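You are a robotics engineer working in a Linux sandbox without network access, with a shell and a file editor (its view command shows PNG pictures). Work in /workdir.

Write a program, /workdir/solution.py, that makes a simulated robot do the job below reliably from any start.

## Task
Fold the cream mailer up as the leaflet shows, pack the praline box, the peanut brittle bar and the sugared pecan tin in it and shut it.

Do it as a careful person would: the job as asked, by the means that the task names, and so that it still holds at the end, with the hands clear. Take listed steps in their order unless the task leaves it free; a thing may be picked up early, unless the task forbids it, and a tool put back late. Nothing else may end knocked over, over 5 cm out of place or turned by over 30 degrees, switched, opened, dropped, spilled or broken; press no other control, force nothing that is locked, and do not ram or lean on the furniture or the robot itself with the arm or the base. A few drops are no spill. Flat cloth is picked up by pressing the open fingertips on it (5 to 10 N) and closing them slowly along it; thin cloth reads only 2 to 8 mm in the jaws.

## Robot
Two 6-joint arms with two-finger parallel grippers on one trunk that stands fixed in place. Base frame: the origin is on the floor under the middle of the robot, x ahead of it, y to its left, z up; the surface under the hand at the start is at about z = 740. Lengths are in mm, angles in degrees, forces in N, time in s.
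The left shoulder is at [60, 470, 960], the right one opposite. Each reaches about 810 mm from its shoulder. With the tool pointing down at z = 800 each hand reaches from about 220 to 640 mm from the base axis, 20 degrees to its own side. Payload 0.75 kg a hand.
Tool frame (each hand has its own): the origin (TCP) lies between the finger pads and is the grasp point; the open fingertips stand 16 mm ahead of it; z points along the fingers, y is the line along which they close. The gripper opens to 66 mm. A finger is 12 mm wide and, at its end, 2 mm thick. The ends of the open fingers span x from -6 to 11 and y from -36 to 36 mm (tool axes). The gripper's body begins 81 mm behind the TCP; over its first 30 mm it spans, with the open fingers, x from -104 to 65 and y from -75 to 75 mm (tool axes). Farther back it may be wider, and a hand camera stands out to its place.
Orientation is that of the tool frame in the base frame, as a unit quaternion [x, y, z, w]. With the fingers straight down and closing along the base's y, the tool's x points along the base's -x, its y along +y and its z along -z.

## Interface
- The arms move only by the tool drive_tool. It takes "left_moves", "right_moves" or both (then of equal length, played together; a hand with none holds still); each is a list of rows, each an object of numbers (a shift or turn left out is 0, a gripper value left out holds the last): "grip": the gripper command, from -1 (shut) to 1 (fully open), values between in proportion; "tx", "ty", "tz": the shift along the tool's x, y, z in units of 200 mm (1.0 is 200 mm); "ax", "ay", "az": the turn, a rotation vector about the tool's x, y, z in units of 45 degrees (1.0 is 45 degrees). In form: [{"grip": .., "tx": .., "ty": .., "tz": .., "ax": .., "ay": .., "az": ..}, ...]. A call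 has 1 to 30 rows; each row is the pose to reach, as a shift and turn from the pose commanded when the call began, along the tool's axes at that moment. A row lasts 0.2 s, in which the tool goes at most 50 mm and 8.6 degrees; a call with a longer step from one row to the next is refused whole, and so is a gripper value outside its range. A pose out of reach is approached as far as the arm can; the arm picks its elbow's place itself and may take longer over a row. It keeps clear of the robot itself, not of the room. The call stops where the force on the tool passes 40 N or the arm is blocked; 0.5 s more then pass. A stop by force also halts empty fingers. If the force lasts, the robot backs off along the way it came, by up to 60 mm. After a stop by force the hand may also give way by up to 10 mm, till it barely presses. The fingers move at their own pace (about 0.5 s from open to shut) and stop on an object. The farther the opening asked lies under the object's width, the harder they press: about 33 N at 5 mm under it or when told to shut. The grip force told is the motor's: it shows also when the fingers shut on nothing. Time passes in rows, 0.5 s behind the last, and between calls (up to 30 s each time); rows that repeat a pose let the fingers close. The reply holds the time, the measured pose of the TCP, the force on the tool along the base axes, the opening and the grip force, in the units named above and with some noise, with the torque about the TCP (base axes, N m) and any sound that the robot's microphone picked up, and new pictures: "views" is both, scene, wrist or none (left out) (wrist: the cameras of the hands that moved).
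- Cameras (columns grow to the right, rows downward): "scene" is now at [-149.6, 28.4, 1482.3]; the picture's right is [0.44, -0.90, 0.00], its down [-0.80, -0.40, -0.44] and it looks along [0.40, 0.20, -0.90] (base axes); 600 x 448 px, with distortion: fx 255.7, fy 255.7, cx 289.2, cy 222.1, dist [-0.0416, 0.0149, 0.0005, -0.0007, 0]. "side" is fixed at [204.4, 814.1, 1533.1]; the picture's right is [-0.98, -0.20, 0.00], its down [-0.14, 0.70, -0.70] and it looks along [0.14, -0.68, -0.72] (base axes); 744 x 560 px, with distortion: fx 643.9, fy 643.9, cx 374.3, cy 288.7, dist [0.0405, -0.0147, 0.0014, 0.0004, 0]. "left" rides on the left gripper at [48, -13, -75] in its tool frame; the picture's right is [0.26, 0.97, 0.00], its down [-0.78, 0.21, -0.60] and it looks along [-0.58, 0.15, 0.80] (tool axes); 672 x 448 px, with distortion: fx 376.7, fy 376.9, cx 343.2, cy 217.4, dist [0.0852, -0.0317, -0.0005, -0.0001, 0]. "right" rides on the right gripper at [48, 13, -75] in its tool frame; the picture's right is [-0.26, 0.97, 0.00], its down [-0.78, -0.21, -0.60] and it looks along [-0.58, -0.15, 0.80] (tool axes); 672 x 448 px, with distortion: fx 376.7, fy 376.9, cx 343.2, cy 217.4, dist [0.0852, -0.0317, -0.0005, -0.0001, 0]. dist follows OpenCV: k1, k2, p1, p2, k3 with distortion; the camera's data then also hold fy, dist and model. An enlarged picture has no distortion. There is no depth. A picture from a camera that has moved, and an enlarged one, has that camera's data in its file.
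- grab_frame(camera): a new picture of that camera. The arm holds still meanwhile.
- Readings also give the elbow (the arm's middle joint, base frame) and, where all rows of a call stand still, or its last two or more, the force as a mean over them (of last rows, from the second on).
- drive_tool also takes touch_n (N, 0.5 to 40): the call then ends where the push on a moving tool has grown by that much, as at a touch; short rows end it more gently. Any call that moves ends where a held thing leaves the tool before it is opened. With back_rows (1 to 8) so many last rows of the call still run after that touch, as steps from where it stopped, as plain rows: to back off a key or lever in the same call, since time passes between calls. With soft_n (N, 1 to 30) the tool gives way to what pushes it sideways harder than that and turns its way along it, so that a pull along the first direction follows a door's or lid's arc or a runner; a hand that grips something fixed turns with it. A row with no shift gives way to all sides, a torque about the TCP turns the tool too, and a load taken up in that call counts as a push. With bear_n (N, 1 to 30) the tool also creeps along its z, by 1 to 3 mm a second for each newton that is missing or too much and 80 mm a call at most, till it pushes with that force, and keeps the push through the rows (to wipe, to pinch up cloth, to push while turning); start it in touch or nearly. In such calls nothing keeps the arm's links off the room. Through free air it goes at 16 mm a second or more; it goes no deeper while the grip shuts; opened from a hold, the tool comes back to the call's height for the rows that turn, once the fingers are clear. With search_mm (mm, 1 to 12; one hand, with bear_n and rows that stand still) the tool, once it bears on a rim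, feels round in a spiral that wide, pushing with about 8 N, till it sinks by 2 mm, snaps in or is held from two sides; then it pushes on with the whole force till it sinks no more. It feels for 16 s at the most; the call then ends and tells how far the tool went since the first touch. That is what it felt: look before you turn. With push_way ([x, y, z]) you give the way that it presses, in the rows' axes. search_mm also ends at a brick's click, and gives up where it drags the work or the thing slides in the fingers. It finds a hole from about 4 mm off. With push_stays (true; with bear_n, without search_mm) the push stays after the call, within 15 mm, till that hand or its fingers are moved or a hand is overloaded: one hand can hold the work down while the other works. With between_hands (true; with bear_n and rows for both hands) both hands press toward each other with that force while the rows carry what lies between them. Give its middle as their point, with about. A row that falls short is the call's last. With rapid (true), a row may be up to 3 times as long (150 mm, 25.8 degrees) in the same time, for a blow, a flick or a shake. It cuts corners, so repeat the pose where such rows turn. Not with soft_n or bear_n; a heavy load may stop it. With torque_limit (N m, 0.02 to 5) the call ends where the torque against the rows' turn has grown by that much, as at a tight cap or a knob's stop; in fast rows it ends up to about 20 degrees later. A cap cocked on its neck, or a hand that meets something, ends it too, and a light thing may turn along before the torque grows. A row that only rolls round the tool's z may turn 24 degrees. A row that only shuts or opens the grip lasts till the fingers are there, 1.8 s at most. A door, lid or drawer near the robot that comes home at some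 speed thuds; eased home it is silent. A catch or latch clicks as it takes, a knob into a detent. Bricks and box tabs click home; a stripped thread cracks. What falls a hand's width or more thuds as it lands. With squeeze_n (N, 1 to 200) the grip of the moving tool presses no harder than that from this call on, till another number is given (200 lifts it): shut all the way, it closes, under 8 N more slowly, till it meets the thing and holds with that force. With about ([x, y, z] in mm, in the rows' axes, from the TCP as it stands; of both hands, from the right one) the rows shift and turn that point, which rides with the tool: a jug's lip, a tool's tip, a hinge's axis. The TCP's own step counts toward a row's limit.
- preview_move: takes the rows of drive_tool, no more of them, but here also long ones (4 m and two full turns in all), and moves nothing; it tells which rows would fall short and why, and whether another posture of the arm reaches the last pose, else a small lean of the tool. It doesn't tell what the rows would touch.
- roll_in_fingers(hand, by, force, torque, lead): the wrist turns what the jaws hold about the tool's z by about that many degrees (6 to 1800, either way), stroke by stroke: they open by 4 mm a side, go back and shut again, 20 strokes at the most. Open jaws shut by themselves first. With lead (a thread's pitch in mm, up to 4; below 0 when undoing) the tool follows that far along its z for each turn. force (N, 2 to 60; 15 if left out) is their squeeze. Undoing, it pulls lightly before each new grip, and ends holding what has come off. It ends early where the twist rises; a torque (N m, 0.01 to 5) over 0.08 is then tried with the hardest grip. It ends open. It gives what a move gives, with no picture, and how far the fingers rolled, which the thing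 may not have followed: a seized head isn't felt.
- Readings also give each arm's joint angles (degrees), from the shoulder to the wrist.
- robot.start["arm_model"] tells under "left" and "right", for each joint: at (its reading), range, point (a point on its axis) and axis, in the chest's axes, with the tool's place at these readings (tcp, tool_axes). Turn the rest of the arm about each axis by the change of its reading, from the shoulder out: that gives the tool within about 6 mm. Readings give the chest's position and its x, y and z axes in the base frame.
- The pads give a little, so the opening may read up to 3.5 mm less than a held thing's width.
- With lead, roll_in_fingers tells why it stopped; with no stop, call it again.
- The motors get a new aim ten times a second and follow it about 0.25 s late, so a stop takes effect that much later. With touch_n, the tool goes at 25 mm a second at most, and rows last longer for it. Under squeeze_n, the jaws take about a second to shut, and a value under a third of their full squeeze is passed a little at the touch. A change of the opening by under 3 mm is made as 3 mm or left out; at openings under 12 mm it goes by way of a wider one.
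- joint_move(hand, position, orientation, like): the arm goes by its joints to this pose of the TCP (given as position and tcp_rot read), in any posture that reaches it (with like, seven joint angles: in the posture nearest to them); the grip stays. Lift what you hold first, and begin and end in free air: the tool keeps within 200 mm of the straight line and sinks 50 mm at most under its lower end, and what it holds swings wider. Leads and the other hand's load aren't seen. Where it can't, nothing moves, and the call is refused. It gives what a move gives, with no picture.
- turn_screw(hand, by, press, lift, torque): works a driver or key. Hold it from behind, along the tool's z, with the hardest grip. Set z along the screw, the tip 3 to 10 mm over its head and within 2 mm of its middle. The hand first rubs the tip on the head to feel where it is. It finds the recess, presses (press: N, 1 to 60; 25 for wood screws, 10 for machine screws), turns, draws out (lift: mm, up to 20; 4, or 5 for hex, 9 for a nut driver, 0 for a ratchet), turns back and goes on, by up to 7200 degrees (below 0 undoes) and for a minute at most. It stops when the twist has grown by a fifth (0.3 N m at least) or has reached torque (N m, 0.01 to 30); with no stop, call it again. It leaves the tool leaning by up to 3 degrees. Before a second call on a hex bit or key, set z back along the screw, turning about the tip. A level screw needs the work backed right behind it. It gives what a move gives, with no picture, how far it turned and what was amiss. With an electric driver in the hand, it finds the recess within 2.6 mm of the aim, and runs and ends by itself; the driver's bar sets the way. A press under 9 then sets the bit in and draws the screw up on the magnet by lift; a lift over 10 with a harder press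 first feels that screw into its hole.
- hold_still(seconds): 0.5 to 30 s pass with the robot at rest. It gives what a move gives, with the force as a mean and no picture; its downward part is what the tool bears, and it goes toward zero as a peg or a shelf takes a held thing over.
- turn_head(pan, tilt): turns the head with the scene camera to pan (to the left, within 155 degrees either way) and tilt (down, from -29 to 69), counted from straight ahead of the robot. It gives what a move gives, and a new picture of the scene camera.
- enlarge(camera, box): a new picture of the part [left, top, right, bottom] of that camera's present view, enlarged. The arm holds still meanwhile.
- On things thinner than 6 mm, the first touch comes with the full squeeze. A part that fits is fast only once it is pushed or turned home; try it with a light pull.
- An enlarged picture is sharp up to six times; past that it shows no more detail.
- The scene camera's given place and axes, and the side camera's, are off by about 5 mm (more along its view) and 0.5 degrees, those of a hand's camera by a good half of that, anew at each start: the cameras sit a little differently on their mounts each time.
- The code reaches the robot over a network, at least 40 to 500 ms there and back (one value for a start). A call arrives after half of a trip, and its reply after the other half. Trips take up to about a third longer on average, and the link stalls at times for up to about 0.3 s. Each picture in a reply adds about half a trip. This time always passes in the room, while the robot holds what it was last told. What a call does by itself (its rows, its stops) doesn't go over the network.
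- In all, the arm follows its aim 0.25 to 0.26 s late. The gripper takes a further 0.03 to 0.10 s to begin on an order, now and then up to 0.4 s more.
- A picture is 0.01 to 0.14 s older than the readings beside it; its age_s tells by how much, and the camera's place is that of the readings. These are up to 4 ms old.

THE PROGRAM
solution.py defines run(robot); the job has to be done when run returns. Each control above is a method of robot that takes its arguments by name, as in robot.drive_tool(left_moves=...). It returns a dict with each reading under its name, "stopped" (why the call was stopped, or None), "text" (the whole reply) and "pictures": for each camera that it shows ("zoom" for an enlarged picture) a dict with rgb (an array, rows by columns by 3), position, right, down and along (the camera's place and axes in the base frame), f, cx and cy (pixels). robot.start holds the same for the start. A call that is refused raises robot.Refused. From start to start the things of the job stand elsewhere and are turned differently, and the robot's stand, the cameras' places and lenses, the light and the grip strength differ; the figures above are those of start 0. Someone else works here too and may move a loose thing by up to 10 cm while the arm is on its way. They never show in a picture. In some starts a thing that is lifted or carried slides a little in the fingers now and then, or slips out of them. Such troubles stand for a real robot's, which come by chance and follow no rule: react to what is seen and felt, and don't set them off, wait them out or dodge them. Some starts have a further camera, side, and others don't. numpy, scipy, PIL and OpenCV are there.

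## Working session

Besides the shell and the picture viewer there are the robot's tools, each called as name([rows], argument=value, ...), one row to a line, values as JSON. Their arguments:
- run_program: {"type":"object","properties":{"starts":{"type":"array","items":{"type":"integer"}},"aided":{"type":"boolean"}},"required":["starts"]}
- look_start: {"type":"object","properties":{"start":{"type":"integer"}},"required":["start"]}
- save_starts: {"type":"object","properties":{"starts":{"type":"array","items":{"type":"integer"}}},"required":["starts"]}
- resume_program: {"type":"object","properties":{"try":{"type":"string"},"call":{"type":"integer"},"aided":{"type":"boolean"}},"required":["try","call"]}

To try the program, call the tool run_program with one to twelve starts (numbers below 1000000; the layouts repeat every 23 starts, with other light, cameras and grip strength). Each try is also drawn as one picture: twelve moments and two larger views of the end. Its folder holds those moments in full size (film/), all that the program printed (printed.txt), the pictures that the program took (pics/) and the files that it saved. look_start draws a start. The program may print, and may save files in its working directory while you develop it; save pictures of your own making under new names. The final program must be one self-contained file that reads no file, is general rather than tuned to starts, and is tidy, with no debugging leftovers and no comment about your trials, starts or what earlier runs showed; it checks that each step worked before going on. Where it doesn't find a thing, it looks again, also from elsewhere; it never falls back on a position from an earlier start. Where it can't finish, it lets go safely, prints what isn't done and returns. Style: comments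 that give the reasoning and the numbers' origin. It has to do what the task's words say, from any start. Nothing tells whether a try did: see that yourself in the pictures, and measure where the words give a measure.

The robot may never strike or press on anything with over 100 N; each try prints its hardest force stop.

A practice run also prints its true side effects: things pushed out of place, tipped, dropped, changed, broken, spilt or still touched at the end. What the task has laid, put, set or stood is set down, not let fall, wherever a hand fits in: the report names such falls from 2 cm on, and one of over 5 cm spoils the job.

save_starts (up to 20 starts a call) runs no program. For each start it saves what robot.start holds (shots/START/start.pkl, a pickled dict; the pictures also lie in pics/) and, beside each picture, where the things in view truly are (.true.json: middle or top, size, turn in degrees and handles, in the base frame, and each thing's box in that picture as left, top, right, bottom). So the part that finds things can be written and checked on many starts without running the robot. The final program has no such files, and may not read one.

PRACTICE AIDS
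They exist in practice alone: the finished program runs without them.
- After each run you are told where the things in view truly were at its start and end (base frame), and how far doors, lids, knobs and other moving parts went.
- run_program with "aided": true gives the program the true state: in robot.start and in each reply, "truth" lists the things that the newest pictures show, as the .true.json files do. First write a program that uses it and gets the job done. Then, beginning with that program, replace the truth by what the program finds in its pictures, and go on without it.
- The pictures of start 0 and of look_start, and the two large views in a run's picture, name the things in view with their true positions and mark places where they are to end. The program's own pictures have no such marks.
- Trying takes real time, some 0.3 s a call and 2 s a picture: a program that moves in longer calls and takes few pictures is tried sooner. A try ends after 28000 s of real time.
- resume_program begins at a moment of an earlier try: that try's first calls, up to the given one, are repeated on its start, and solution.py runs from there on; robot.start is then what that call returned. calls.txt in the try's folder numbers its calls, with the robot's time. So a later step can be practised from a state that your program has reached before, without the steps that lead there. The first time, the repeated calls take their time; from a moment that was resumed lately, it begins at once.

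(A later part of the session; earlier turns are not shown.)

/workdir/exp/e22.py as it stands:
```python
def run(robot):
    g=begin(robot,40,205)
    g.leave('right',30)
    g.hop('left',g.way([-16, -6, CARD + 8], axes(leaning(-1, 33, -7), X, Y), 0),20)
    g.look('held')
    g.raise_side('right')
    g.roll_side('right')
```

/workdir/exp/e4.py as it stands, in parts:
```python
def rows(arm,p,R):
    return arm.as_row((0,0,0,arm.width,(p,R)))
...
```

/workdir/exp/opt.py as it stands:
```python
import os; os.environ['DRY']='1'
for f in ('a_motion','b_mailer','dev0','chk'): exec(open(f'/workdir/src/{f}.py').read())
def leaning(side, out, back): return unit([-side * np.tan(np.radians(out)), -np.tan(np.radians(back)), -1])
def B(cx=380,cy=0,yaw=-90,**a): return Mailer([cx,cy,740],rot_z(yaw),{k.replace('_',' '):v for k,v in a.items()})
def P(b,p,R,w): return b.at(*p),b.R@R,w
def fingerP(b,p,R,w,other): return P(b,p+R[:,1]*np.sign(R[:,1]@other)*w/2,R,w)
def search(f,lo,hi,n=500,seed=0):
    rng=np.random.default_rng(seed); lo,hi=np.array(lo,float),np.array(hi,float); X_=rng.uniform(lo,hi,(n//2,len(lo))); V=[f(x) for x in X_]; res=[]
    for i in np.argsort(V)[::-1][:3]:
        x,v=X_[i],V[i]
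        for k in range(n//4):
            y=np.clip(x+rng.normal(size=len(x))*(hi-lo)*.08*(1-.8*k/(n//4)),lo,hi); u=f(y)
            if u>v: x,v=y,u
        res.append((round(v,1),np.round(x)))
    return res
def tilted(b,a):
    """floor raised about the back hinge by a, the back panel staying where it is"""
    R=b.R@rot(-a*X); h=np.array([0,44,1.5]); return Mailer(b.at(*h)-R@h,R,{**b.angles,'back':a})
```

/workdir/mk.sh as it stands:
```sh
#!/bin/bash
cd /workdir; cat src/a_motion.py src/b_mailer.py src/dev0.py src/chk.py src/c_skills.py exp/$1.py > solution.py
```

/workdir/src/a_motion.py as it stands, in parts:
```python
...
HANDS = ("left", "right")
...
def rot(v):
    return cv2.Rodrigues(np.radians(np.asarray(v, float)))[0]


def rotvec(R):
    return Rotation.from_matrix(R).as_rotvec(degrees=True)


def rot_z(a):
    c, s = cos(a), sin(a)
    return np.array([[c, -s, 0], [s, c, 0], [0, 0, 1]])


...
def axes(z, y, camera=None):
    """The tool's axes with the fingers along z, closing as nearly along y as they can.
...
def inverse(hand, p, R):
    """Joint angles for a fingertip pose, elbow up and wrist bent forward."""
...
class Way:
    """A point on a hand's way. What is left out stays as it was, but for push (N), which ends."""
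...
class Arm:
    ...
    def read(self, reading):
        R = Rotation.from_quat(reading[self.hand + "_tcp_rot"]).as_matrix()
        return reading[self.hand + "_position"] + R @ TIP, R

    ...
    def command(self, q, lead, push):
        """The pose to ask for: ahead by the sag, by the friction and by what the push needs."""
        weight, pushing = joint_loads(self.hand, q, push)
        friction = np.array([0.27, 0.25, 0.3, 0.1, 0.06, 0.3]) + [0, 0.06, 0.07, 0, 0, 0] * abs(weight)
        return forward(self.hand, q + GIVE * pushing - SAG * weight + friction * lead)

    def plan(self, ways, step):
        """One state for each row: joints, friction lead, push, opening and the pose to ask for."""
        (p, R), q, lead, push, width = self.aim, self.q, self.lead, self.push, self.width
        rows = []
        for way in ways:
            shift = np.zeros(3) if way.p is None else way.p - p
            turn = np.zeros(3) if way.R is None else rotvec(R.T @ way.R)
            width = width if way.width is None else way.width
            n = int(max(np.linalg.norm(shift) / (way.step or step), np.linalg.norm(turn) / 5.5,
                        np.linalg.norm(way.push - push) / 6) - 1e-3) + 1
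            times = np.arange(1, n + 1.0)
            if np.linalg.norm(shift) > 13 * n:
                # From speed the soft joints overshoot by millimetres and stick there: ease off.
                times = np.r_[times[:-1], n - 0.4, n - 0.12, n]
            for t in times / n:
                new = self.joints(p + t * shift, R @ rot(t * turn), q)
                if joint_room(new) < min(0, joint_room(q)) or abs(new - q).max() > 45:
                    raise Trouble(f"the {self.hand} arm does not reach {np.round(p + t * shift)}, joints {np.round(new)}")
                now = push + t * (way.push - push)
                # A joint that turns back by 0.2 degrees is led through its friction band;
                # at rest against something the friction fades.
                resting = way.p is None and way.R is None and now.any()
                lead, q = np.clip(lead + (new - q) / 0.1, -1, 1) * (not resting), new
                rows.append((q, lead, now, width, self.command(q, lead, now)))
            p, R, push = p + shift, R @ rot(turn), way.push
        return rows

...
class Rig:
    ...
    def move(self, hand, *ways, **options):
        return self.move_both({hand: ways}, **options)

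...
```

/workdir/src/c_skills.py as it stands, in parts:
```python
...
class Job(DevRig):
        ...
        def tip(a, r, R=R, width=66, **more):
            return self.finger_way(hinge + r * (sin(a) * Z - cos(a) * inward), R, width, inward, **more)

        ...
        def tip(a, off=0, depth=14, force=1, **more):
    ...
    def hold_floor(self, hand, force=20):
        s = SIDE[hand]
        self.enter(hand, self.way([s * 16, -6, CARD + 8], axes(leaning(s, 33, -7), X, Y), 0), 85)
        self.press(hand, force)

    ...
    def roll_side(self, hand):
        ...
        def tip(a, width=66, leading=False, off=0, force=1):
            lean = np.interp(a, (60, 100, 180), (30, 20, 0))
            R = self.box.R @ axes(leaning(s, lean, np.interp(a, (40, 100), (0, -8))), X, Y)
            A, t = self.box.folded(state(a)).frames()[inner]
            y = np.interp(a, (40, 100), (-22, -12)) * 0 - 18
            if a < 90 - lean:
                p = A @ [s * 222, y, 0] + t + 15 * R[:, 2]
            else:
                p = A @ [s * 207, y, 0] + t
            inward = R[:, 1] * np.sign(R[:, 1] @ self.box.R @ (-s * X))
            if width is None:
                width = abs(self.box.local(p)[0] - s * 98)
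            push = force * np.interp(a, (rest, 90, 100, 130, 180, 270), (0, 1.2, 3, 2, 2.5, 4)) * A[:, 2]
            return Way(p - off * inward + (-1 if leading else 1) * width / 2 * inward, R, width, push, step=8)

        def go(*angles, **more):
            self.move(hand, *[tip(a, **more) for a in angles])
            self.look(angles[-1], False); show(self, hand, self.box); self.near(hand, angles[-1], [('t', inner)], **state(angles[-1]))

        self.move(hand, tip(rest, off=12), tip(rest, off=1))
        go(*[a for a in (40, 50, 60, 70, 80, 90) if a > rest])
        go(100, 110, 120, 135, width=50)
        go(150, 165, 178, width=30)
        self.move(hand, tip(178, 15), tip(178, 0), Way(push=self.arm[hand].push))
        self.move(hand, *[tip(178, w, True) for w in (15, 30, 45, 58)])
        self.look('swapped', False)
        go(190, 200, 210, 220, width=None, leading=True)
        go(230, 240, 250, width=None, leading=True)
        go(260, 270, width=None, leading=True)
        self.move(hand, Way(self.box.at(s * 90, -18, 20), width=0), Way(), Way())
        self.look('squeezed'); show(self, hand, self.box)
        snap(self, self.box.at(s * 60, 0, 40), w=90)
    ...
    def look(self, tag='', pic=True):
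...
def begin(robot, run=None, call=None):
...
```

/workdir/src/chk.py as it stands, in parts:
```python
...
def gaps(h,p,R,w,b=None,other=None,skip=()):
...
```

```bash
cd /workdir; python3 - <<'EOF'
s=open('/workdir/src/a_motion.py').read()
s=s.replace("""                rows.append((q, lead, now, width, self.command(q, lead, now)))
""","""                last, new = rows[-1][4] if rows else self.sent, self.command(q, lead, now)
                swing = rotvec(last[1].T @ new[1])
                parts = int(max(np.linalg.norm(new[0] - last[0]) / 45, np.linalg.norm(swing) / 8)) + 1
                for u in np.arange(1, parts + 1) / parts:      # keeps within a row's limits
                    rows.append((q, lead, now, width, (last[0] + u * (new[0] - last[0]), last[1] @ rot(u * swing))))
""")
open('/workdir/src/a_motion.py','w').write(s)
EOF
cat > tmp/d.py <<'EOF'
exec(open('/workdir/exp/opt.py').read())
E={f'{h}_{w}_ear':82 for h in HANDS for w in ('front','back')}
bs=[B(cx,0,yaw,front=84,back=84,**E) for cx,yaw in ((350,-84),(375,-96))]
def rollpose(b,p,w,lean): return P(b,p,axes(leaning(1,lean,-8),X,Y),w)
def f(x,pr=False):
    v=[]; R=axes(leaning(-1,x[2],x[3]),X,Y)@rot_z(x[4])
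    for b in bs:
        for o in (rollpose(b,[26,-18,66],30,0),rollpose(b,[80,-18,26],36,0),rollpose(b,[90,-18,20],10,0)):
            g=gaps('left',*P(b,[x[0],x[1],3],R,0),b,o,skip=('floor',)); g={k:u for k,u in g.items() if k[-5:]!='table' or k[0]!='f'}
            k=min(g,key=g.get); v.append(g[k])
            if pr: print(k,round(g[k]),np.round(inverse('left',*P(b,[x[0],x[1],3],R,0)[:2])))
    return min(v)
for lo,hi in ((-40,40),(50,130),(-130,-50)):
    r=search(f,[-40,-20,15,-25,lo],[-5,20,45,5,hi],n=160); print(r); f(r[0][1],True)
EOF
time python3 tmp/d.py
```

```text
[(np.float64(-0.3), array([-10.,  16.,  32.,   3.,  -5.])), (np.float64(0.3), array([-39.,  17.,  26., -18.,  40.])), (np.float64(-4.5), array([-17.,  -0.,  40.,  -9., -16.]))]
rail/other -1 [  49.   43.   93.   49.   27. -160.]
cam/lW 0 [  49.   43.   93.   49.   27. -160.]
cam/lW 0 [  49.   43.   93.   49.   27. -160.]
rail/other -1 [  45.   48.   81.   43.   40. -167.]
cam/lW 0 [  45.   48.   81.   43.   40. -167.]
cam/lW 0 [  45.   48.   81.   43.   40. -167.]
[(np.float64(-5.5), array([-28.,  20.,  24., -19., 123.])), (np.float64(-4.0), array([-18.,   0.,  38., -19.,  85.])), (np.float64(-7.8), array([ -5., -12.,  20.,  -6., 109.]))]
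cam/other -6 [ 57.  39. 100. -23.  13. 138.]
rail/D -5 [ 57.  39. 100. -23.  13. 138.]
rail/D -5 [ 57.  39. 100. -23.  13. 138.]
cam/other -6 [51. 42. 94. 13. 15. 86.]
rail/D -5 [51. 42. 94. 13. 15. 86.]
rail/D -5 [51. 42. 94. 13. 15. 86.]
[(np.float64(-7.6), array([-16.,   4.,  40., -21., -93.])), (np.float64(-7.4), array([ -35.,   17.,   22.,  -21., -107.])), (np.float64(-7.5), array([ -16.,   -7.,   36.,   -8., -115.]))]
dummy/other -8 [ 57.  39. 109. 169.  10. 160.]
rail/f -6 [ 57.  39. 109. 169.  10. 160.]
rail/f -6 [ 57.  39. 109. 169.  10. 160.]
dummy/other -8 [  49.   42.  102.  107.   15. -153.]
rail/f -6 [  49.   42.  102.  107.   15. -153.]
rail/f -6 [  49.   42.  102.  107.   15. -153.]
real	0m25.798s
user	0m25.826s
sys	0m0.116s
```

```bash
cd /workdir; sed -i "s/self.way(\[s \* 16, -6, CARD + 8\], axes(leaning(s, 33, -7), X, Y), 0), 85)/self.way([s * 12, 8, CARD + 8], axes(leaning(s, 34, 2), X, Y), 0), 85)/" src/c_skills.py; sed -i "s/g.way(\[-16, -6, CARD + 8\], axes(leaning(-1, 33, -7), X, Y), 0)/g.way([-12, 8, CARD + 8], axes(leaning(-1, 34, 2), X, Y), 0)/" exp/e22.py; ./mk.sh e22; python3 dry.py
```

```text
dry oknear edge r t+1/ri 0 q [  40.   25.  121.   24.   27. -163.] | other cam/b -3, cam/D -2, cam/lbe 4, cam/lW 0, room 1
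near edge r t+1/ri 0 q [  40.   25.  121.   24.   27. -163.] | other cam/b -3, cam/D -2, cam/lbe 4, cam/lW 0, room 1
near lifted r  q [  46.   17.  106.   12.   48. -142.] | other cam/b -3, cam/D -2, cam/lbe 4, cam/lW 0, room 1
near 90 r  q [  52.   19.  102.   11.   38. -139.] | other cam/b -3, cam/D -2, cam/lbe 4, cam/lW 0, room 1
near 135 r f-1/other 3, t-1/other 1 q [  57.   30.   86.   -3.   51. -123.] | other cam/b -3, cam/D -2, cam/lbe 4, cam/lW 0, room 1
near 178 r f-1/other -9 q [  60.   40.   75.   -9.   62. -118.] | other cam/b -3, cam/D -2, cam/lbe 4, cam/lW 0, room 1
near 220 r rail/other 4, t+1/ro 3, t+1/rfe 2 q [  57.   37.   89.  -10.   52. -118.] | other cam/b -3, cam/D -2, cam/lbe 4, cam/lW 0, room 1
near 250 r t+1/ro 3, t+1/rfe 3 q [  57.   37.   92.  -10.   49. -118.] | other cam/b -3, cam/D -2, cam/lbe 4, cam/lW 0, room 1
near 270 r f-1/f 4, f-1/ri 2, t+1/ro 3, t+1/rfe 3 q [  56.   36.   94.  -10.   48. -118.] | other cam/b -3, cam/D -2, cam/lbe 4, cam/lW 0, room 1
```

```bash
cd /workdir; sed -i "s/\[s \* 12, 8, CARD + 8\], axes(leaning(s, 34, 2)/[s * 14, 1, CARD + 8], axes(leaning(s, 35, -1)/; s/go(150, 165, 178, width=30)/go(150, 165, 178, width=22)/; s/self.move(hand, tip(178, 15), tip(178, 0)/self.move(hand, tip(178, 11), tip(178, 0)/" src/c_skills.py; sed -i "s/\[-12, 8, CARD + 8\], axes(leaning(-1, 34, 2)/[-14, 1, CARD + 8], axes(leaning(-1, 35, -1)/" exp/e22.py; ./mk.sh e22; python3 dry.py 2>&1 | tail -5
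```

```text
near 178 r f-1/other -6 q [  59.   39.   76.   -9.   62. -118.] | other room 1
near 220 r rail/other 1, t+1/ro 3, t+1/rfe 2 q [  57.   37.   89.  -10.   52. -118.] | other room 1
near 250 r t+1/ro 3, t+1/rfe 3 q [  57.   37.   92.  -10.   49. -118.] | other room 1
near 270 r f-1/f 4, f-1/ri 2, t+1/ro 3, t+1/rfe 3 q [  56.   36.   94.  -10.   48. -118.] | other room 1
dry ok
```

resume_program(try="040_start4", call=205, aided=true)

```text
start 4: the program crashed; ended at 305 s after 30 calls; force stops 0; side effects: gift box is still touched; picture: runs/041_start4/film.png
truly, at the start (base frame, mm): cream mailer middle [353.0, -24.0, 741.0], turned -94.0 degrees; praline box middle [559.0, 249.0, 748.0], turned 8.0 degrees; cream mailer inside top [357.0, -25.0, 743.0], turned -94.0 degrees; peanut brittle bar middle [391.0, -324.0, 748.0], turned 33.0 degrees; sugared pecan tin middle [629.0, -235.0, 748.0], turned 49.0 degrees; cream mailer right outer wall middle [345.0, -149.0, 741.0], turned to -0.0 degrees (shut 90.0, open 0.0); cream mailer right wall top middle [343.0, -184.0, 741.0], turned to -0.0 degrees (shut 90.0, open 0.0); cream mailer right front ear middle [273.0, -128.0, 741.0], turned to -0.0 degrees (shut 90.0, open 0.0); cream mailer right inner wall middle [341.0, -218.0, 741.0], turned to -0.0 degrees (shut 90.0, open 0.0); cream mailer right back ear middle [420.0, -138.0, 741.0], turned to 0.0 degrees (shut 90.0, open 0.0); cream mailer left front ear middle [287.0, 89.0, 741.0], turned to -0.0 degrees (shut 90.0, open 0.0); cream mailer front wall middle [278.0, -20.0, 741.0], turned to -0.0 degrees (shut 90.0, open 0.0); cream mailer left outer wall middle [361.0, 100.0, 741.0], turned to -0.0 degrees (shut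 90.0, open 0.0); cream mailer left wall top middle [363.0, 135.0, 741.0], turned to -0.0 degrees (shut 90.0, open 0.0); cream mailer back wall middle [429.0, -29.0, 741.0], turned to -0.0 degrees (shut 90.0, open 0.0); cream mailer left inner wall middle [366.0, 169.0, 741.0], turned to -0.0 degrees (shut 90.0, open 0.0)
truly, at the end (base frame, mm): cream mailer middle [373.0, -5.0, 741.0], turned -93.0 degrees; praline box middle [559.0, 249.0, 748.0], turned 8.0 degrees; cream mailer inside top [377.0, -5.0, 743.0], turned -93.0 degrees; peanut brittle bar middle [391.0, -324.0, 748.0], turned 33.0 degrees; sugared pecan tin middle [629.0, -235.0, 748.0], turned 49.0 degrees; cream mailer front wall middle [326.0, -2.0, 773.0], turned to 84.0 degrees (shut 90.0, open 0.0); cream mailer back wall middle [429.0, -8.0, 771.0], turned to 66.7 degrees (shut 90.0, open 0.0); cream mailer left front ear middle [332.0, 107.0, 771.0], turned to -1.1 degrees (shut 90.0, open 0.0); cream mailer left outer wall middle [380.0, 120.0, 742.0], turned to 0.2 degrees (shut 90.0, open 0.0); cream mailer left back ear middle [435.0, 101.0, 769.0], turned to -1.1 degrees (shut 90.0, open 0.0); cream mailer right front ear middle [339.0, -95.0, 773.0], turned to 83.4 degrees (shut 90.0, open 0.0); cream mailer lid middle [458.0, -10.0, 839.0], turned to 0.6 degrees (shut 90.0, open 0.0); cream mailer right lid wing middle [452.0, -114.0, 838.0], turned to 0.1 degrees (shut 90.0, open 0.0); cream mailer right back ear middle [406.0, -100.0, 776.0], turned to 81.5 degrees (shut 90.0, open 0.0); cream mailer right wall top middle [364.0, -163.0, 755.0], turned to -0.7 degrees (shut 90.0, open 0.0); cream mailer right outer wall middle [366.0, -129.0, 748.0], turned to 11.7 degrees (shut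 90.0, open 0.0)
truly, parts that move: cream mailer right outer wall turns from 90 (shut) to 0 (open) degrees: -0 at the start, -0 to 30.6 on the way, 11.7 at the end; cream mailer right wall top turns from 90 (shut) to 0 (open) degrees: -0 at the start, -0.7 to 10.6 on the way, -0.7 at the end; cream mailer right front ear turns from 90 (shut) to 0 (open) degrees: -0 at the start, -0 to 83.4 on the way, 83.4 at the end; cream mailer right inner wall turns from 90 (shut) to 0 (open) degrees: -0 at the start, -0 to 9.7 on the way, 9.7 at the end; cream mailer right back ear turns from 90 (shut) to 0 (open) degrees: 0 at the start, 0 to 81.5 on the way, 81.5 at the end; cream mailer left front ear turns from 90 (shut) to 0 (open) degrees: -0 at the start, -1.1 to -0 on the way, -1.1 at the end; cream mailer front wall turns from 90 (shut) to 0 (open) degrees: -0 at the start, -0 to 90.4 on the way, 84 at the end; cream mailer left outer wall turns from 90 (shut) to 0 (open) degrees: -0 at the start, -0 to 0.4 on the way, 0.2 at the end
  #216 held t280 [372.   -6.1] -93.8  f=84 b=67 rfe=83 rbe=82
z -2.6
  #227 nudge t292 [372.1  -5.8] -93.7  f=84 b=67 ro=2 rfe=83 rbe=82
  #229 gap t294 [372.7  -5. ] -93.5  f=84 b=67 rfe=83 rbe=82
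  #235 lifted t304 [372.8  -4.9] -93.4  f=84 b=67 ro=12 rfe=83 rbe=82
  #235  r [125.3 -23.8 118.6] err [-0.5 -1.8 -1.4] F [ 5. -3. -0.] w 65.5
Traceback (most recent call last):
  File "solution.py", line 827, in run
    g.raise_side('right')
    ~~~~~~~~~~~~^^^^^^^^^
  File "solution.py", line 736, in raise_side
    self.expect(self.box.angles[hand + ' outer'] > 40, 'lift')
    ~~~~~~~~~~~^^^^^^^^^^^^^^^^^^^^^^^^^^^^^^^^^^^^^^^^^^^^^^^
  File "solution.py", line 788, in expect
    raise Trouble(what)
<run_path>.Trouble: lift
```

```bash
cd /workdir; python3 - <<'EOF'
s=open('/workdir/src/c_skills.py').read()
s=s.replace("lean = np.interp(a, (60, 100, 180), (30, 20, 0))","lean = np.interp(a, (45, 100, 180), (45, 20, 0))")
s=s.replace("go(*[a for a in (40, 50, 60, 70, 80, 90) if a > rest])","go(*[a for a in (20, 30, 40, 50) if a > rest])\n        go(60, 70, 80, 90)")
s=s.replace("self.move(hand, tip(rest, off=12), tip(rest, off=1))","first = tip(rest, off=16)\n        self.move(hand, Way(first.p + 50 * Z, first.R), first, tip(rest, off=1))")
open('/workdir/src/c_skills.py','w').write(s)
EOF
cat > exp/e22.py <<'EOF'
def run(robot):
    g=begin(robot,41,235)
    g.look('x')
    g.roll_side('right')
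EOF
./mk.sh e22; python3 dry.py 2>&1 | tail -8
```

```text
near 50 r room 5 q [  33.   14.  126.   73.   35. -172.] | other room 2
near 90 r  q [  51.   19.  103.   15.   36. -143.] | other room 2
near 135 r f-1/other 4, t-1/other 0 q [  57.   30.   87.   -3.   51. -124.] | other room 2
near 178 r f-1/other -4 q [  59.   40.   76.   -9.   61. -119.] | other room 2
near 220 r rail/other -0, t+1/ro 3, t+1/rfe 2 q [  57.   37.   89.  -10.   51. -119.] | other room 2
near 250 r t+1/ro 3, t+1/rfe 3 q [  56.   37.   92.  -10.   49. -119.] | other room 2
near 270 r f-1/f 4, f-1/ri 2, t+1/ro 3, t+1/rfe 3 q [  56.   36.   94.  -10.   48. -119.] | other room 2
dry ok
```

```bash
cd /workdir && ls && wc -l src/*.py exp/*.py
```

```text
dry.py
exp
mk.sh
pics
runs
sheet.py
shots
solution.py
src
start0
tmp
  274 src/a_motion.py
   79 src/b_mailer.py
  332 src/c_skills.py
   47 src/chk.py
   91 src/dev0.py
   63 src/old_core.py
    8 exp/boxtrace.py
   24 exp/e1.py
   35 exp/e10.py
   23 exp/e11.py
    4 exp/e12.py
   10 exp/e13.py
   19 exp/e14.py
    5 exp/e15.py
   14 exp/e16.py
    7 exp/e17.py
    3 exp/e18.py
   11 exp/e19.py
   27 exp/e2.py
    8 exp/e20.py
   13 exp/e21.py
    4 exp/e22.py
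   26 exp/e3.py
   24 exp/e4.py
   11 exp/e5.py
   12 exp/e6.py
   26 exp/e7.py
   14 exp/e8.py
   32 exp/e9.py
   41 exp/flat.py
   12 exp/give.py
   18 exp/opt.py
   14 exp/top.py
    8 exp/trace.py
 1339 total
```

```bash
cd /workdir && cat src/c_skills.py && cat exp/e22.py
```

```text
def leaning(side, out, back):
    """Direction of fingers whose wrist leans to the hand's own side and toward the lid."""
    return unit([-side * np.tan(np.radians(out)), -np.tan(np.radians(back)), -1])


class Job(DevRig):

    def way(self, p, R=None, width=None, push=(0, 0, 0), step=None):
        """A Way given in the mailer's frame."""
        M = self.box.R
        return Way(self.box.at(*p), None if R is None else M @ R, width, M @ np.array(push, float), step)

    def finger_way(self, p, R, width, other, **more):
        """The same for one finger's tip; the second finger lies toward `other` from it."""
        return self.way(p + R[:, 1] * np.sign(R[:, 1] @ other) * width / 2, R, width, **more)

    def feel_down(self, hand):
        """Sinks till the fingers rest on something; gives their place."""
        arm = self.arm[hand]
        for depth in (12, 4, 4):
            self.move(hand, Way(arm.aim[0] - depth * Z, step=3))
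            p = self.where(hand)[0]
            if DRY:
                return p + 4 * Z
            if p[2] - arm.aim[0][2] > 2:
                return p
        raise Trouble(f"the {hand} hand feels nothing under it")

    def press(self, hand, force):
        self.move(hand, Way(self.feel_down(hand), push=-force * Z))

    def hold(self, hand, x, y, R, force=22, width=0, above=120):
        self.move(hand, self.way([x, y, above], R, width), self.way([x, y, CARD + 8]))
        self.press(hand, force)

    def leave(self, hand, height=110, along=0):
        """Draws the hand back along its fingers, then up and out to its own side."""
        p, R = self.where(hand)
        back = p + 2 * Z - along * R[:, 2]
        x, y, z = self.box.local(back)
        z = max(z, height)
        self.move(hand, Way(p + 2 * Z), Way(back), self.way([x, y, z]), self.way([SIDE[hand] * 230, y, z]))

    def enter(self, hand, way, height=110):
        """Takes up the posture beside the mailer, then comes in over `way` and down to it."""
        x, y, z = self.box.local(way.p)
        z = max(z, height)
        self.jump(hand, self.box.at(SIDE[hand] * 230, y, z + 20), way.R, self.arm[hand].joints(way.p, way.R))
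        self.move(hand, Way(self.box.at(x, y, z), way.R, way.width), way)

    def lift_off(self, hand, height):
        p = self.where(hand)[0]
        self.move(hand, Way(p + 2 * Z), Way(p + height * Z))

    def drag(self, hand, goal):
        """Slides the flat blank to `goal` under two pressed fingertips."""
        angle = wrap(goal.yaw - self.box.yaw)
        turn = rot_z(angle)
        away = unit((goal.origin + self.box.origin - 2 * shoulder(hand)) * [1, 1, 0])
        R = rot_z(-angle / 2) @ axes(sin(25) * away - cos(25) * Z, np.cross(Z, away), -away)
        self.hold(hand, 0, 0, self.box.R.T @ R, 6, 66, 30)
        p, R = self.where(hand)
        end = goal.origin + turn @ (p - self.box.origin)
        drag = 3 * (end - p) / max(np.linalg.norm(end - p), 3)
        aim, facing = end, turn @ R
        for _ in range(3):
            self.move(hand, Way(aim, facing, push=drag - 6 * Z, step=8), Way(push=drag - 6 * Z))
            now, held = self.where(hand)
            lag, twist = (end - now) * [1, 1, 0], rotvec(turn @ R @ held.T)[2]
            print('lag', lag, round(twist, 1))
            if DRY or np.linalg.norm(lag) < 2 and abs(twist) < 1:
                break
            aim, facing = aim + lag, rot_z(twist) @ facing
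        self.move(hand, Way(*self.where(hand)))
        self.lift_off(hand, 30)
        self.box = goal

    def scoop(self, hand, hinge, inward, length, camera, angle):
        """Lifts a flat panel's edge with one finger, to `angle` about the crease through `hinge`.

        Gives the function for the finger's further way: tip(angle, radius).
        """
        R = axes(sin(15) * inward - cos(15) * Z, inward, camera)

        def tip(a, r, R=R, width=66, **more):
            return self.finger_way(hinge + r * (sin(a) * Z - cos(a) * inward), R, width, inward, **more)

        start = tip(0, length + 6)
        self.enter(hand, Way(start.p + 8 * Z, start.R, 66), 50)
        z = self.feel_down(hand)[2] - start.p[2]
        print('z', round(z, 1))
        self.arm[hand].shift[2] -= 0 if DRY else z

        def lift(*angles):
            for a in angles:
                chord, across = cos(a) * inward - sin(a) * Z, sin(a) * inward + cos(a) * Z
                yield tip(a, length, step=1.2 + a / 6,
                          push=np.interp(a, (20, 60), (6.5, 2)) * chord + min(a / 15, 1, 22 / a) * 280 / length * across)

        nudge = np.degrees(7 / length)
        for again in (False, True):
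            self.move(hand, tip(0, length + 4, push=-2 * Z, step=3), tip(0, length, push=-2 * Z, step=2),
                      Way(push=self.box.R @ (7.5 * inward - 3 * Z)))
            self.near(hand, 'edge')
            if not again:
                self.move(hand, *lift(nudge / 4, nudge / 2, nudge))
                self.look('nudge', False)
                self.move(hand, tip(nudge / 4, length, push=3 * inward, step=2), tip(nudge / 4, length + 5, step=3))
                self.look('gap', False)
        self.move(hand, *lift(1, 2, 4, 6, 9, 12, 16, 20, 25, 30, 35, *range(40, angle + 1, 10)))
        self.look('lifted', False); show(self, hand, self.box); self.near(hand, 'lifted')
        return tip

    def bend_back(self, hand):
        s, holder = SIDE[hand], OTHER[hand]
        self.enter(holder, self.way([-s * 42, 69, CARD + 8], axes(leaning(-s, 31, 18), rot_z(-s * 12) @ X, -Y), 0), 50)
        self.press(holder, 24)
        self.look('held')
        tip = self.scoop(hand, np.array([s * 15, 44, 0]), Y, 150.3, s * X, 80)
        self.expect(self.box.angles['back'] > 50, 'lift')
        self.call('hold_still', seconds=10)
        self.move(hand, *[tip(a, 150.3, step=14) for a in (70, 60, 50, 44)], tip(40, 170))
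        self.leave(holder, 30)
        self.leave(hand, 150)
        self.look('bent')

    def fold_front(self, hand):
        s, holder = SIDE[hand], OTHER[hand]
        tilt = self.box.angles['back']
        R = axes(leaning(-s, 38, 0), Y, -s * X)
        arc = lambda a: [-s * 12, 77 - 74 * cos(a), CARD + 74 * sin(a)]
        self.enter(holder, self.way(arc(tilt + 12), R, 66), 120)
        self.move(holder, *[self.way(arc(a), step=8) for a in np.linspace(tilt, 6, 5)])
        self.press(holder, 26)
        self.look('floor down')
        tip = self.scoop(hand, np.array([s * 22, -44, 0]), Y, 62.3, s * X, 60)
        self.expect(self.box.angles['front'] > 40, 'lift')
        self.move(hand, *[tip(a, 62.3, step=8) for a in (50, 40, 30)], tip(25, 75))
        self.hop(holder, self.way([-s * 20, 23, CARD + 8], axes(leaning(-s, 28, 9), X, Y), 0), 24)
        self.look('moved')
        self.push_front(hand)

    def slide(self, hand, shift):
        p = self.where(hand)[0]
        self.move(hand, Way(p, push=-8 * Z), Way(p + shift, push=4 * unit(shift) - 8 * Z, step=8), Way(push=-8 * Z))
        self.box = Mailer(self.box.origin + (self.where(hand)[0] - p) * [1, 1, 0], self.box.R, self.box.angles)
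        self.move(hand, Way(self.where(hand)[0], push=-16 * Z))

    def hop(self, hand, way, force):
        self.lift_off(hand, 8)
        self.move(hand, way)
        self.press(hand, force)

    def push_front(self, hand):
        s = SIDE[hand]
        hinge, rest = np.array([s * 22, -44, CARD / 2]), self.box.angles['front']

        def tip(a, off=0, depth=14, force=1, **more):
            lean = np.interp(a, (60, 110), (30, 15))
            R = axes(leaning(s, np.interp(a, (60, 110), (0, 20)), -lean), Y, s * X)
            along, across = sin(a) * Z - cos(a) * Y, sin(a) * Y + cos(a) * Z
            steep = min(a, 90 - lean)
            down = cos(90 - lean - steep) * along + sin(90 - lean - steep) * across
            p = hinge + 62.3 * along - CARD / 2 * across - depth * down - off * Y
            return self.finger_way(p, R, np.interp(a, (90, 120), (66, 40)), Y, step=7,
                                   push=force * min(a - rest, a / 2) / 10 * (across - np.interp(a, (90, 125), (0.7, 0)) * along))

        self.move(hand, tip(rest, 12), tip(rest, 1))
        for part in ((40, 50, 60), (70, 80, 90), (100, 110, 120), (130, 137, 142)):
            self.move(hand, *[tip(a) for a in part if a > rest + 3])
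            self.look(part[-1], False); show(self, hand, self.box)
        self.near(hand, 'over', front=141, back=47)
        self.call('hold_still', seconds=10)
        snap(self, self.box.at(0, 0, 40), w=130)
        self.move(hand, *[tip(a, force=(a - 85) / 56) for a in (130, 115, 100, 85)], tip(70, force=0))
        self.move(hand, Way(self.arm[hand].aim[0] + 60 * Z))
        self.look('released')

    def fold_back(self, hand):
        s, holder = SIDE[hand], OTHER[hand]
        rest = self.box.angles['back']
        flat = Mailer([0, 0, 0], np.eye(3))

        def grip(a, off=0, width=None, force=0, facing=None):
            z = -s * sin(62) * X - cos(62) * Y
            p = flat.folded({'back': a}).on('lid', s * (62 + off), 171, CARD / 2)
            R = rot(max(a, facing or 0) * X) @ axes(z, Z, Y)
            return self.way(p, R, width, force * np.interp(a, (50, 90, 143), (1, 3, 5)) * -Z, step=12)

        self.enter(hand, grip(rest, 88, 66, facing=68))
        self.move(hand, grip(rest, 0, 66, facing=68), grip(44, 0, 50, facing=58), grip(49, 0, 25), Way(width=0), Way(), Way(), Way())
        self.look('pinched', False); show(self, hand, self.box); self.near(hand, 'pinched', ('lid', 'tuck', 'left wing'), back=50)
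        self.leave(holder, 50)
        for part in ((60, 70, 80), (90, 100), (110, 120), (130, 137, 143)):
            self.move(hand, *[grip(a, force=1) for a in part])
            self.look(part[-1], False); show(self, hand, self.box); self.near(hand, part[-1], ('lid', 'tuck', 'left wing'), back=part[-1])
        self.call('hold_still', seconds=10)
        snap(self, self.box.at(0, 0, 40), w=130)
        self.move(hand, *[grip(a, force=(a - 85) / 56) for a in (130, 115, 100, 85)])
        self.move(hand, Way(width=50), Way(), Way(), grip(85, 95))
        self.look('released')

    def hold_floor(self, hand, force=20):
        s = SIDE[hand]
        self.enter(hand, self.way([s * 14, 1, CARD + 8], axes(leaning(s, 35, -1), X, Y), 0), 85)
        self.press(hand, force)

    def fold_ear(self, hand, wall, first):
        s, name = SIDE[hand], f"{hand} {wall} ear"
        end = 1 if wall == "back" else -1

        def tip(a, force=3, off=0, out=0):
            swing = np.interp(a, (0, 150), (10, -15))
            z = np.array([-s * sin(51) * cos(swing), -end * sin(51) * sin(swing), -cos(51)])
            R = self.box.R @ axes(z, X, -Y)
            A, t = self.box.folded({name: a}).frames()[name]
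            across = A[:, 2]
            off += 5.5 * abs(across @ R[:, 0]) + 2 * abs(across @ R[:, 1])
            p = A @ [s * (119.8 + out), end * 66, 0] + t - off * across
            return Way(p, R, 0, force * across, step=7)

        rest = self.box.angles[name]
        away = tip(rest, 0, 10, 45)
        if first:
            self.enter(hand, away, 90)
        else:
            self.move(hand, Way(away.p, away.R))
        self.move(hand, tip(rest, 0, 8))
        self.near(hand, 'ear start')
        for part in ((0, 15, 30), (45, 60, 75, 90), (105, 120, 135, 150)):
            self.move(hand, *[tip(a) for a in part if a >= rest])
            self.look(part[-1], False); show(self, hand, self.box)
        self.near(hand, 'ear end', **{name: 150})
        self.call('hold_still', seconds=5)
        self.look('held', False)
        self.move(hand, *[tip(a, 0) for a in (130, 110, 90, 70)])
        self.move(hand, self.way([s * 165, 0, 25]))
        self.look('released')

    def raise_side(self, hand):
        s = SIDE[hand]
        tip = self.scoop(hand, np.array([s * 93.3, -22, 0]), -s * X, 128.7, Y, 60)
        self.expect(self.box.angles[hand + ' outer'] > 40, 'lift')
        self.move(hand, *[tip(a, 128.7, step=12) for a in (50, 40, 30)], tip(25, 142))
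        self.look('side bent')

    def roll_side(self, hand):
        s = SIDE[hand]
        outer, top, inner = (f"{hand} {name}" for name in ("outer", "top", "inner"))
        rest = self.box.angles[outer]

        def state(a):
            roll = max(a - 90, 0)
            return {outer: min(a, 90), top: np.interp(roll, (0, 120, 180), (0, 120, 90)),
                    inner: np.interp(roll, (120, 180), (0, 90))}

        def tip(a, width=66, leading=False, off=0, force=1):
            lean = np.interp(a, (45, 100, 180), (45, 20, 0))
            R = self.box.R @ axes(leaning(s, lean, np.interp(a, (40, 100), (0, -8))), X, Y)
            A, t = self.box.folded(state(a)).frames()[inner]
            y = np.interp(a, (40, 100), (-22, -12)) * 0 - 18
            if a < 90 - lean:
                p = A @ [s * 222, y, 0] + t + 15 * R[:, 2]
            else:
                p = A @ [s * 207, y, 0] + t
            inward = R[:, 1] * np.sign(R[:, 1] @ self.box.R @ (-s * X))
            if width is None:
                width = abs(self.box.local(p)[0] - s * 98)
            push = force * np.interp(a, (rest, 90, 100, 130, 180, 270), (0, 1.2, 3, 2, 2.5, 4)) * A[:, 2]
            return Way(p - off * inward + (-1 if leading else 1) * width / 2 * inward, R, width, push, step=8)

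        def go(*angles, **more):
            self.move(hand, *[tip(a, **more) for a in angles])
            self.look(angles[-1], False); show(self, hand, self.box); self.near(hand, angles[-1], [('t', inner)], **state(angles[-1]))

        first = tip(rest, off=16)
        self.move(hand, Way(first.p + 50 * Z, first.R), first, tip(rest, off=1))
        go(*[a for a in (20, 30, 40, 50) if a > rest])
        go(60, 70, 80, 90)
        go(100, 110, 120, 135, width=50)
        go(150, 165, 178, width=22)
        self.move(hand, tip(178, 11), tip(178, 0), Way(push=self.arm[hand].push))
        self.move(hand, *[tip(178, w, True) for w in (15, 30, 45, 58)])
        self.look('swapped', False)
        go(190, 200, 210, 220, width=None, leading=True)
        go(230, 240, 250, width=None, leading=True)
        go(260, 270, width=None, leading=True)
        self.move(hand, Way(self.box.at(s * 90, -18, 20), width=0), Way(), Way())
        self.look('squeezed'); show(self, hand, self.box)
        snap(self, self.box.at(s * 60, 0, 40), w=90)

    def where(self, hand):
        return self.arm[hand].aim if DRY else Rig.where(self, hand)

    def expect(self, ok, what):
        if not ok and not DRY:
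            raise Trouble(what)

    def near(self, hand, tag='', skip=(), **angles):
        if DRY:
            a, o = self.arm[hand], self.arm[OTHER[hand]]
            b = self.box.folded({k.replace('_', ' '): v for k, v in angles.items()})
            sk = [('t', 'floor'), ('f', 'floor')]
            print('near', tag, hand[0], near(hand, *a.aim, max(a.width, 3), b, (*o.aim, o.width), skip=sk + list(skip)), 'q', np.round(a.q), '| other', near(OTHER[hand], *o.aim, o.width, b, skip=sk), file=sys.stderr)

    def look(self, tag='', pic=True):
        if DRY:
            self.box = self.box.folded({'bent': {'back': 38}, 'moved': {'front': 27}, 'side bent': {'right outer': 30, 'left outer': 30}}.get(tag, {})) if hasattr(self, 'box') else truth(self)
        if not DRY or not hasattr(self, 'box'):
            b = truth(self, pic, tag)
            self.seen = b
            if not pic and hasattr(self, 'box'):
                self.box = self.box.folded(b.angles)
            elif b.R[2, 2] > 0.9995:
                self.box = Mailer(np.r_[b.origin[:2], 740], rot_z(b.yaw), b.angles)
            else:       # raised about the back crease: where the floor will come down
                R = rot_z(b.yaw)
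                self.box = Mailer(np.r_[(b.at(0, 44, 1.5) - R @ [0, 44, 1.5])[:2], 740], R, b.angles)
        self.extra = {'box': (self.box.origin, self.box.R, self.box.angles)}
        self.keep()


def begin(robot, run=None, call=None):
    g = resume(robot, run, call) if run else setup(robot)
    g.__class__ = Job
    if run:
        g.box = Mailer(*g.extra['box'])
    else:
        g.look(pic=False)
    return g
def run(robot):
    g=begin(robot,41,235)
    g.look('x')
    g.roll_side('right')
```

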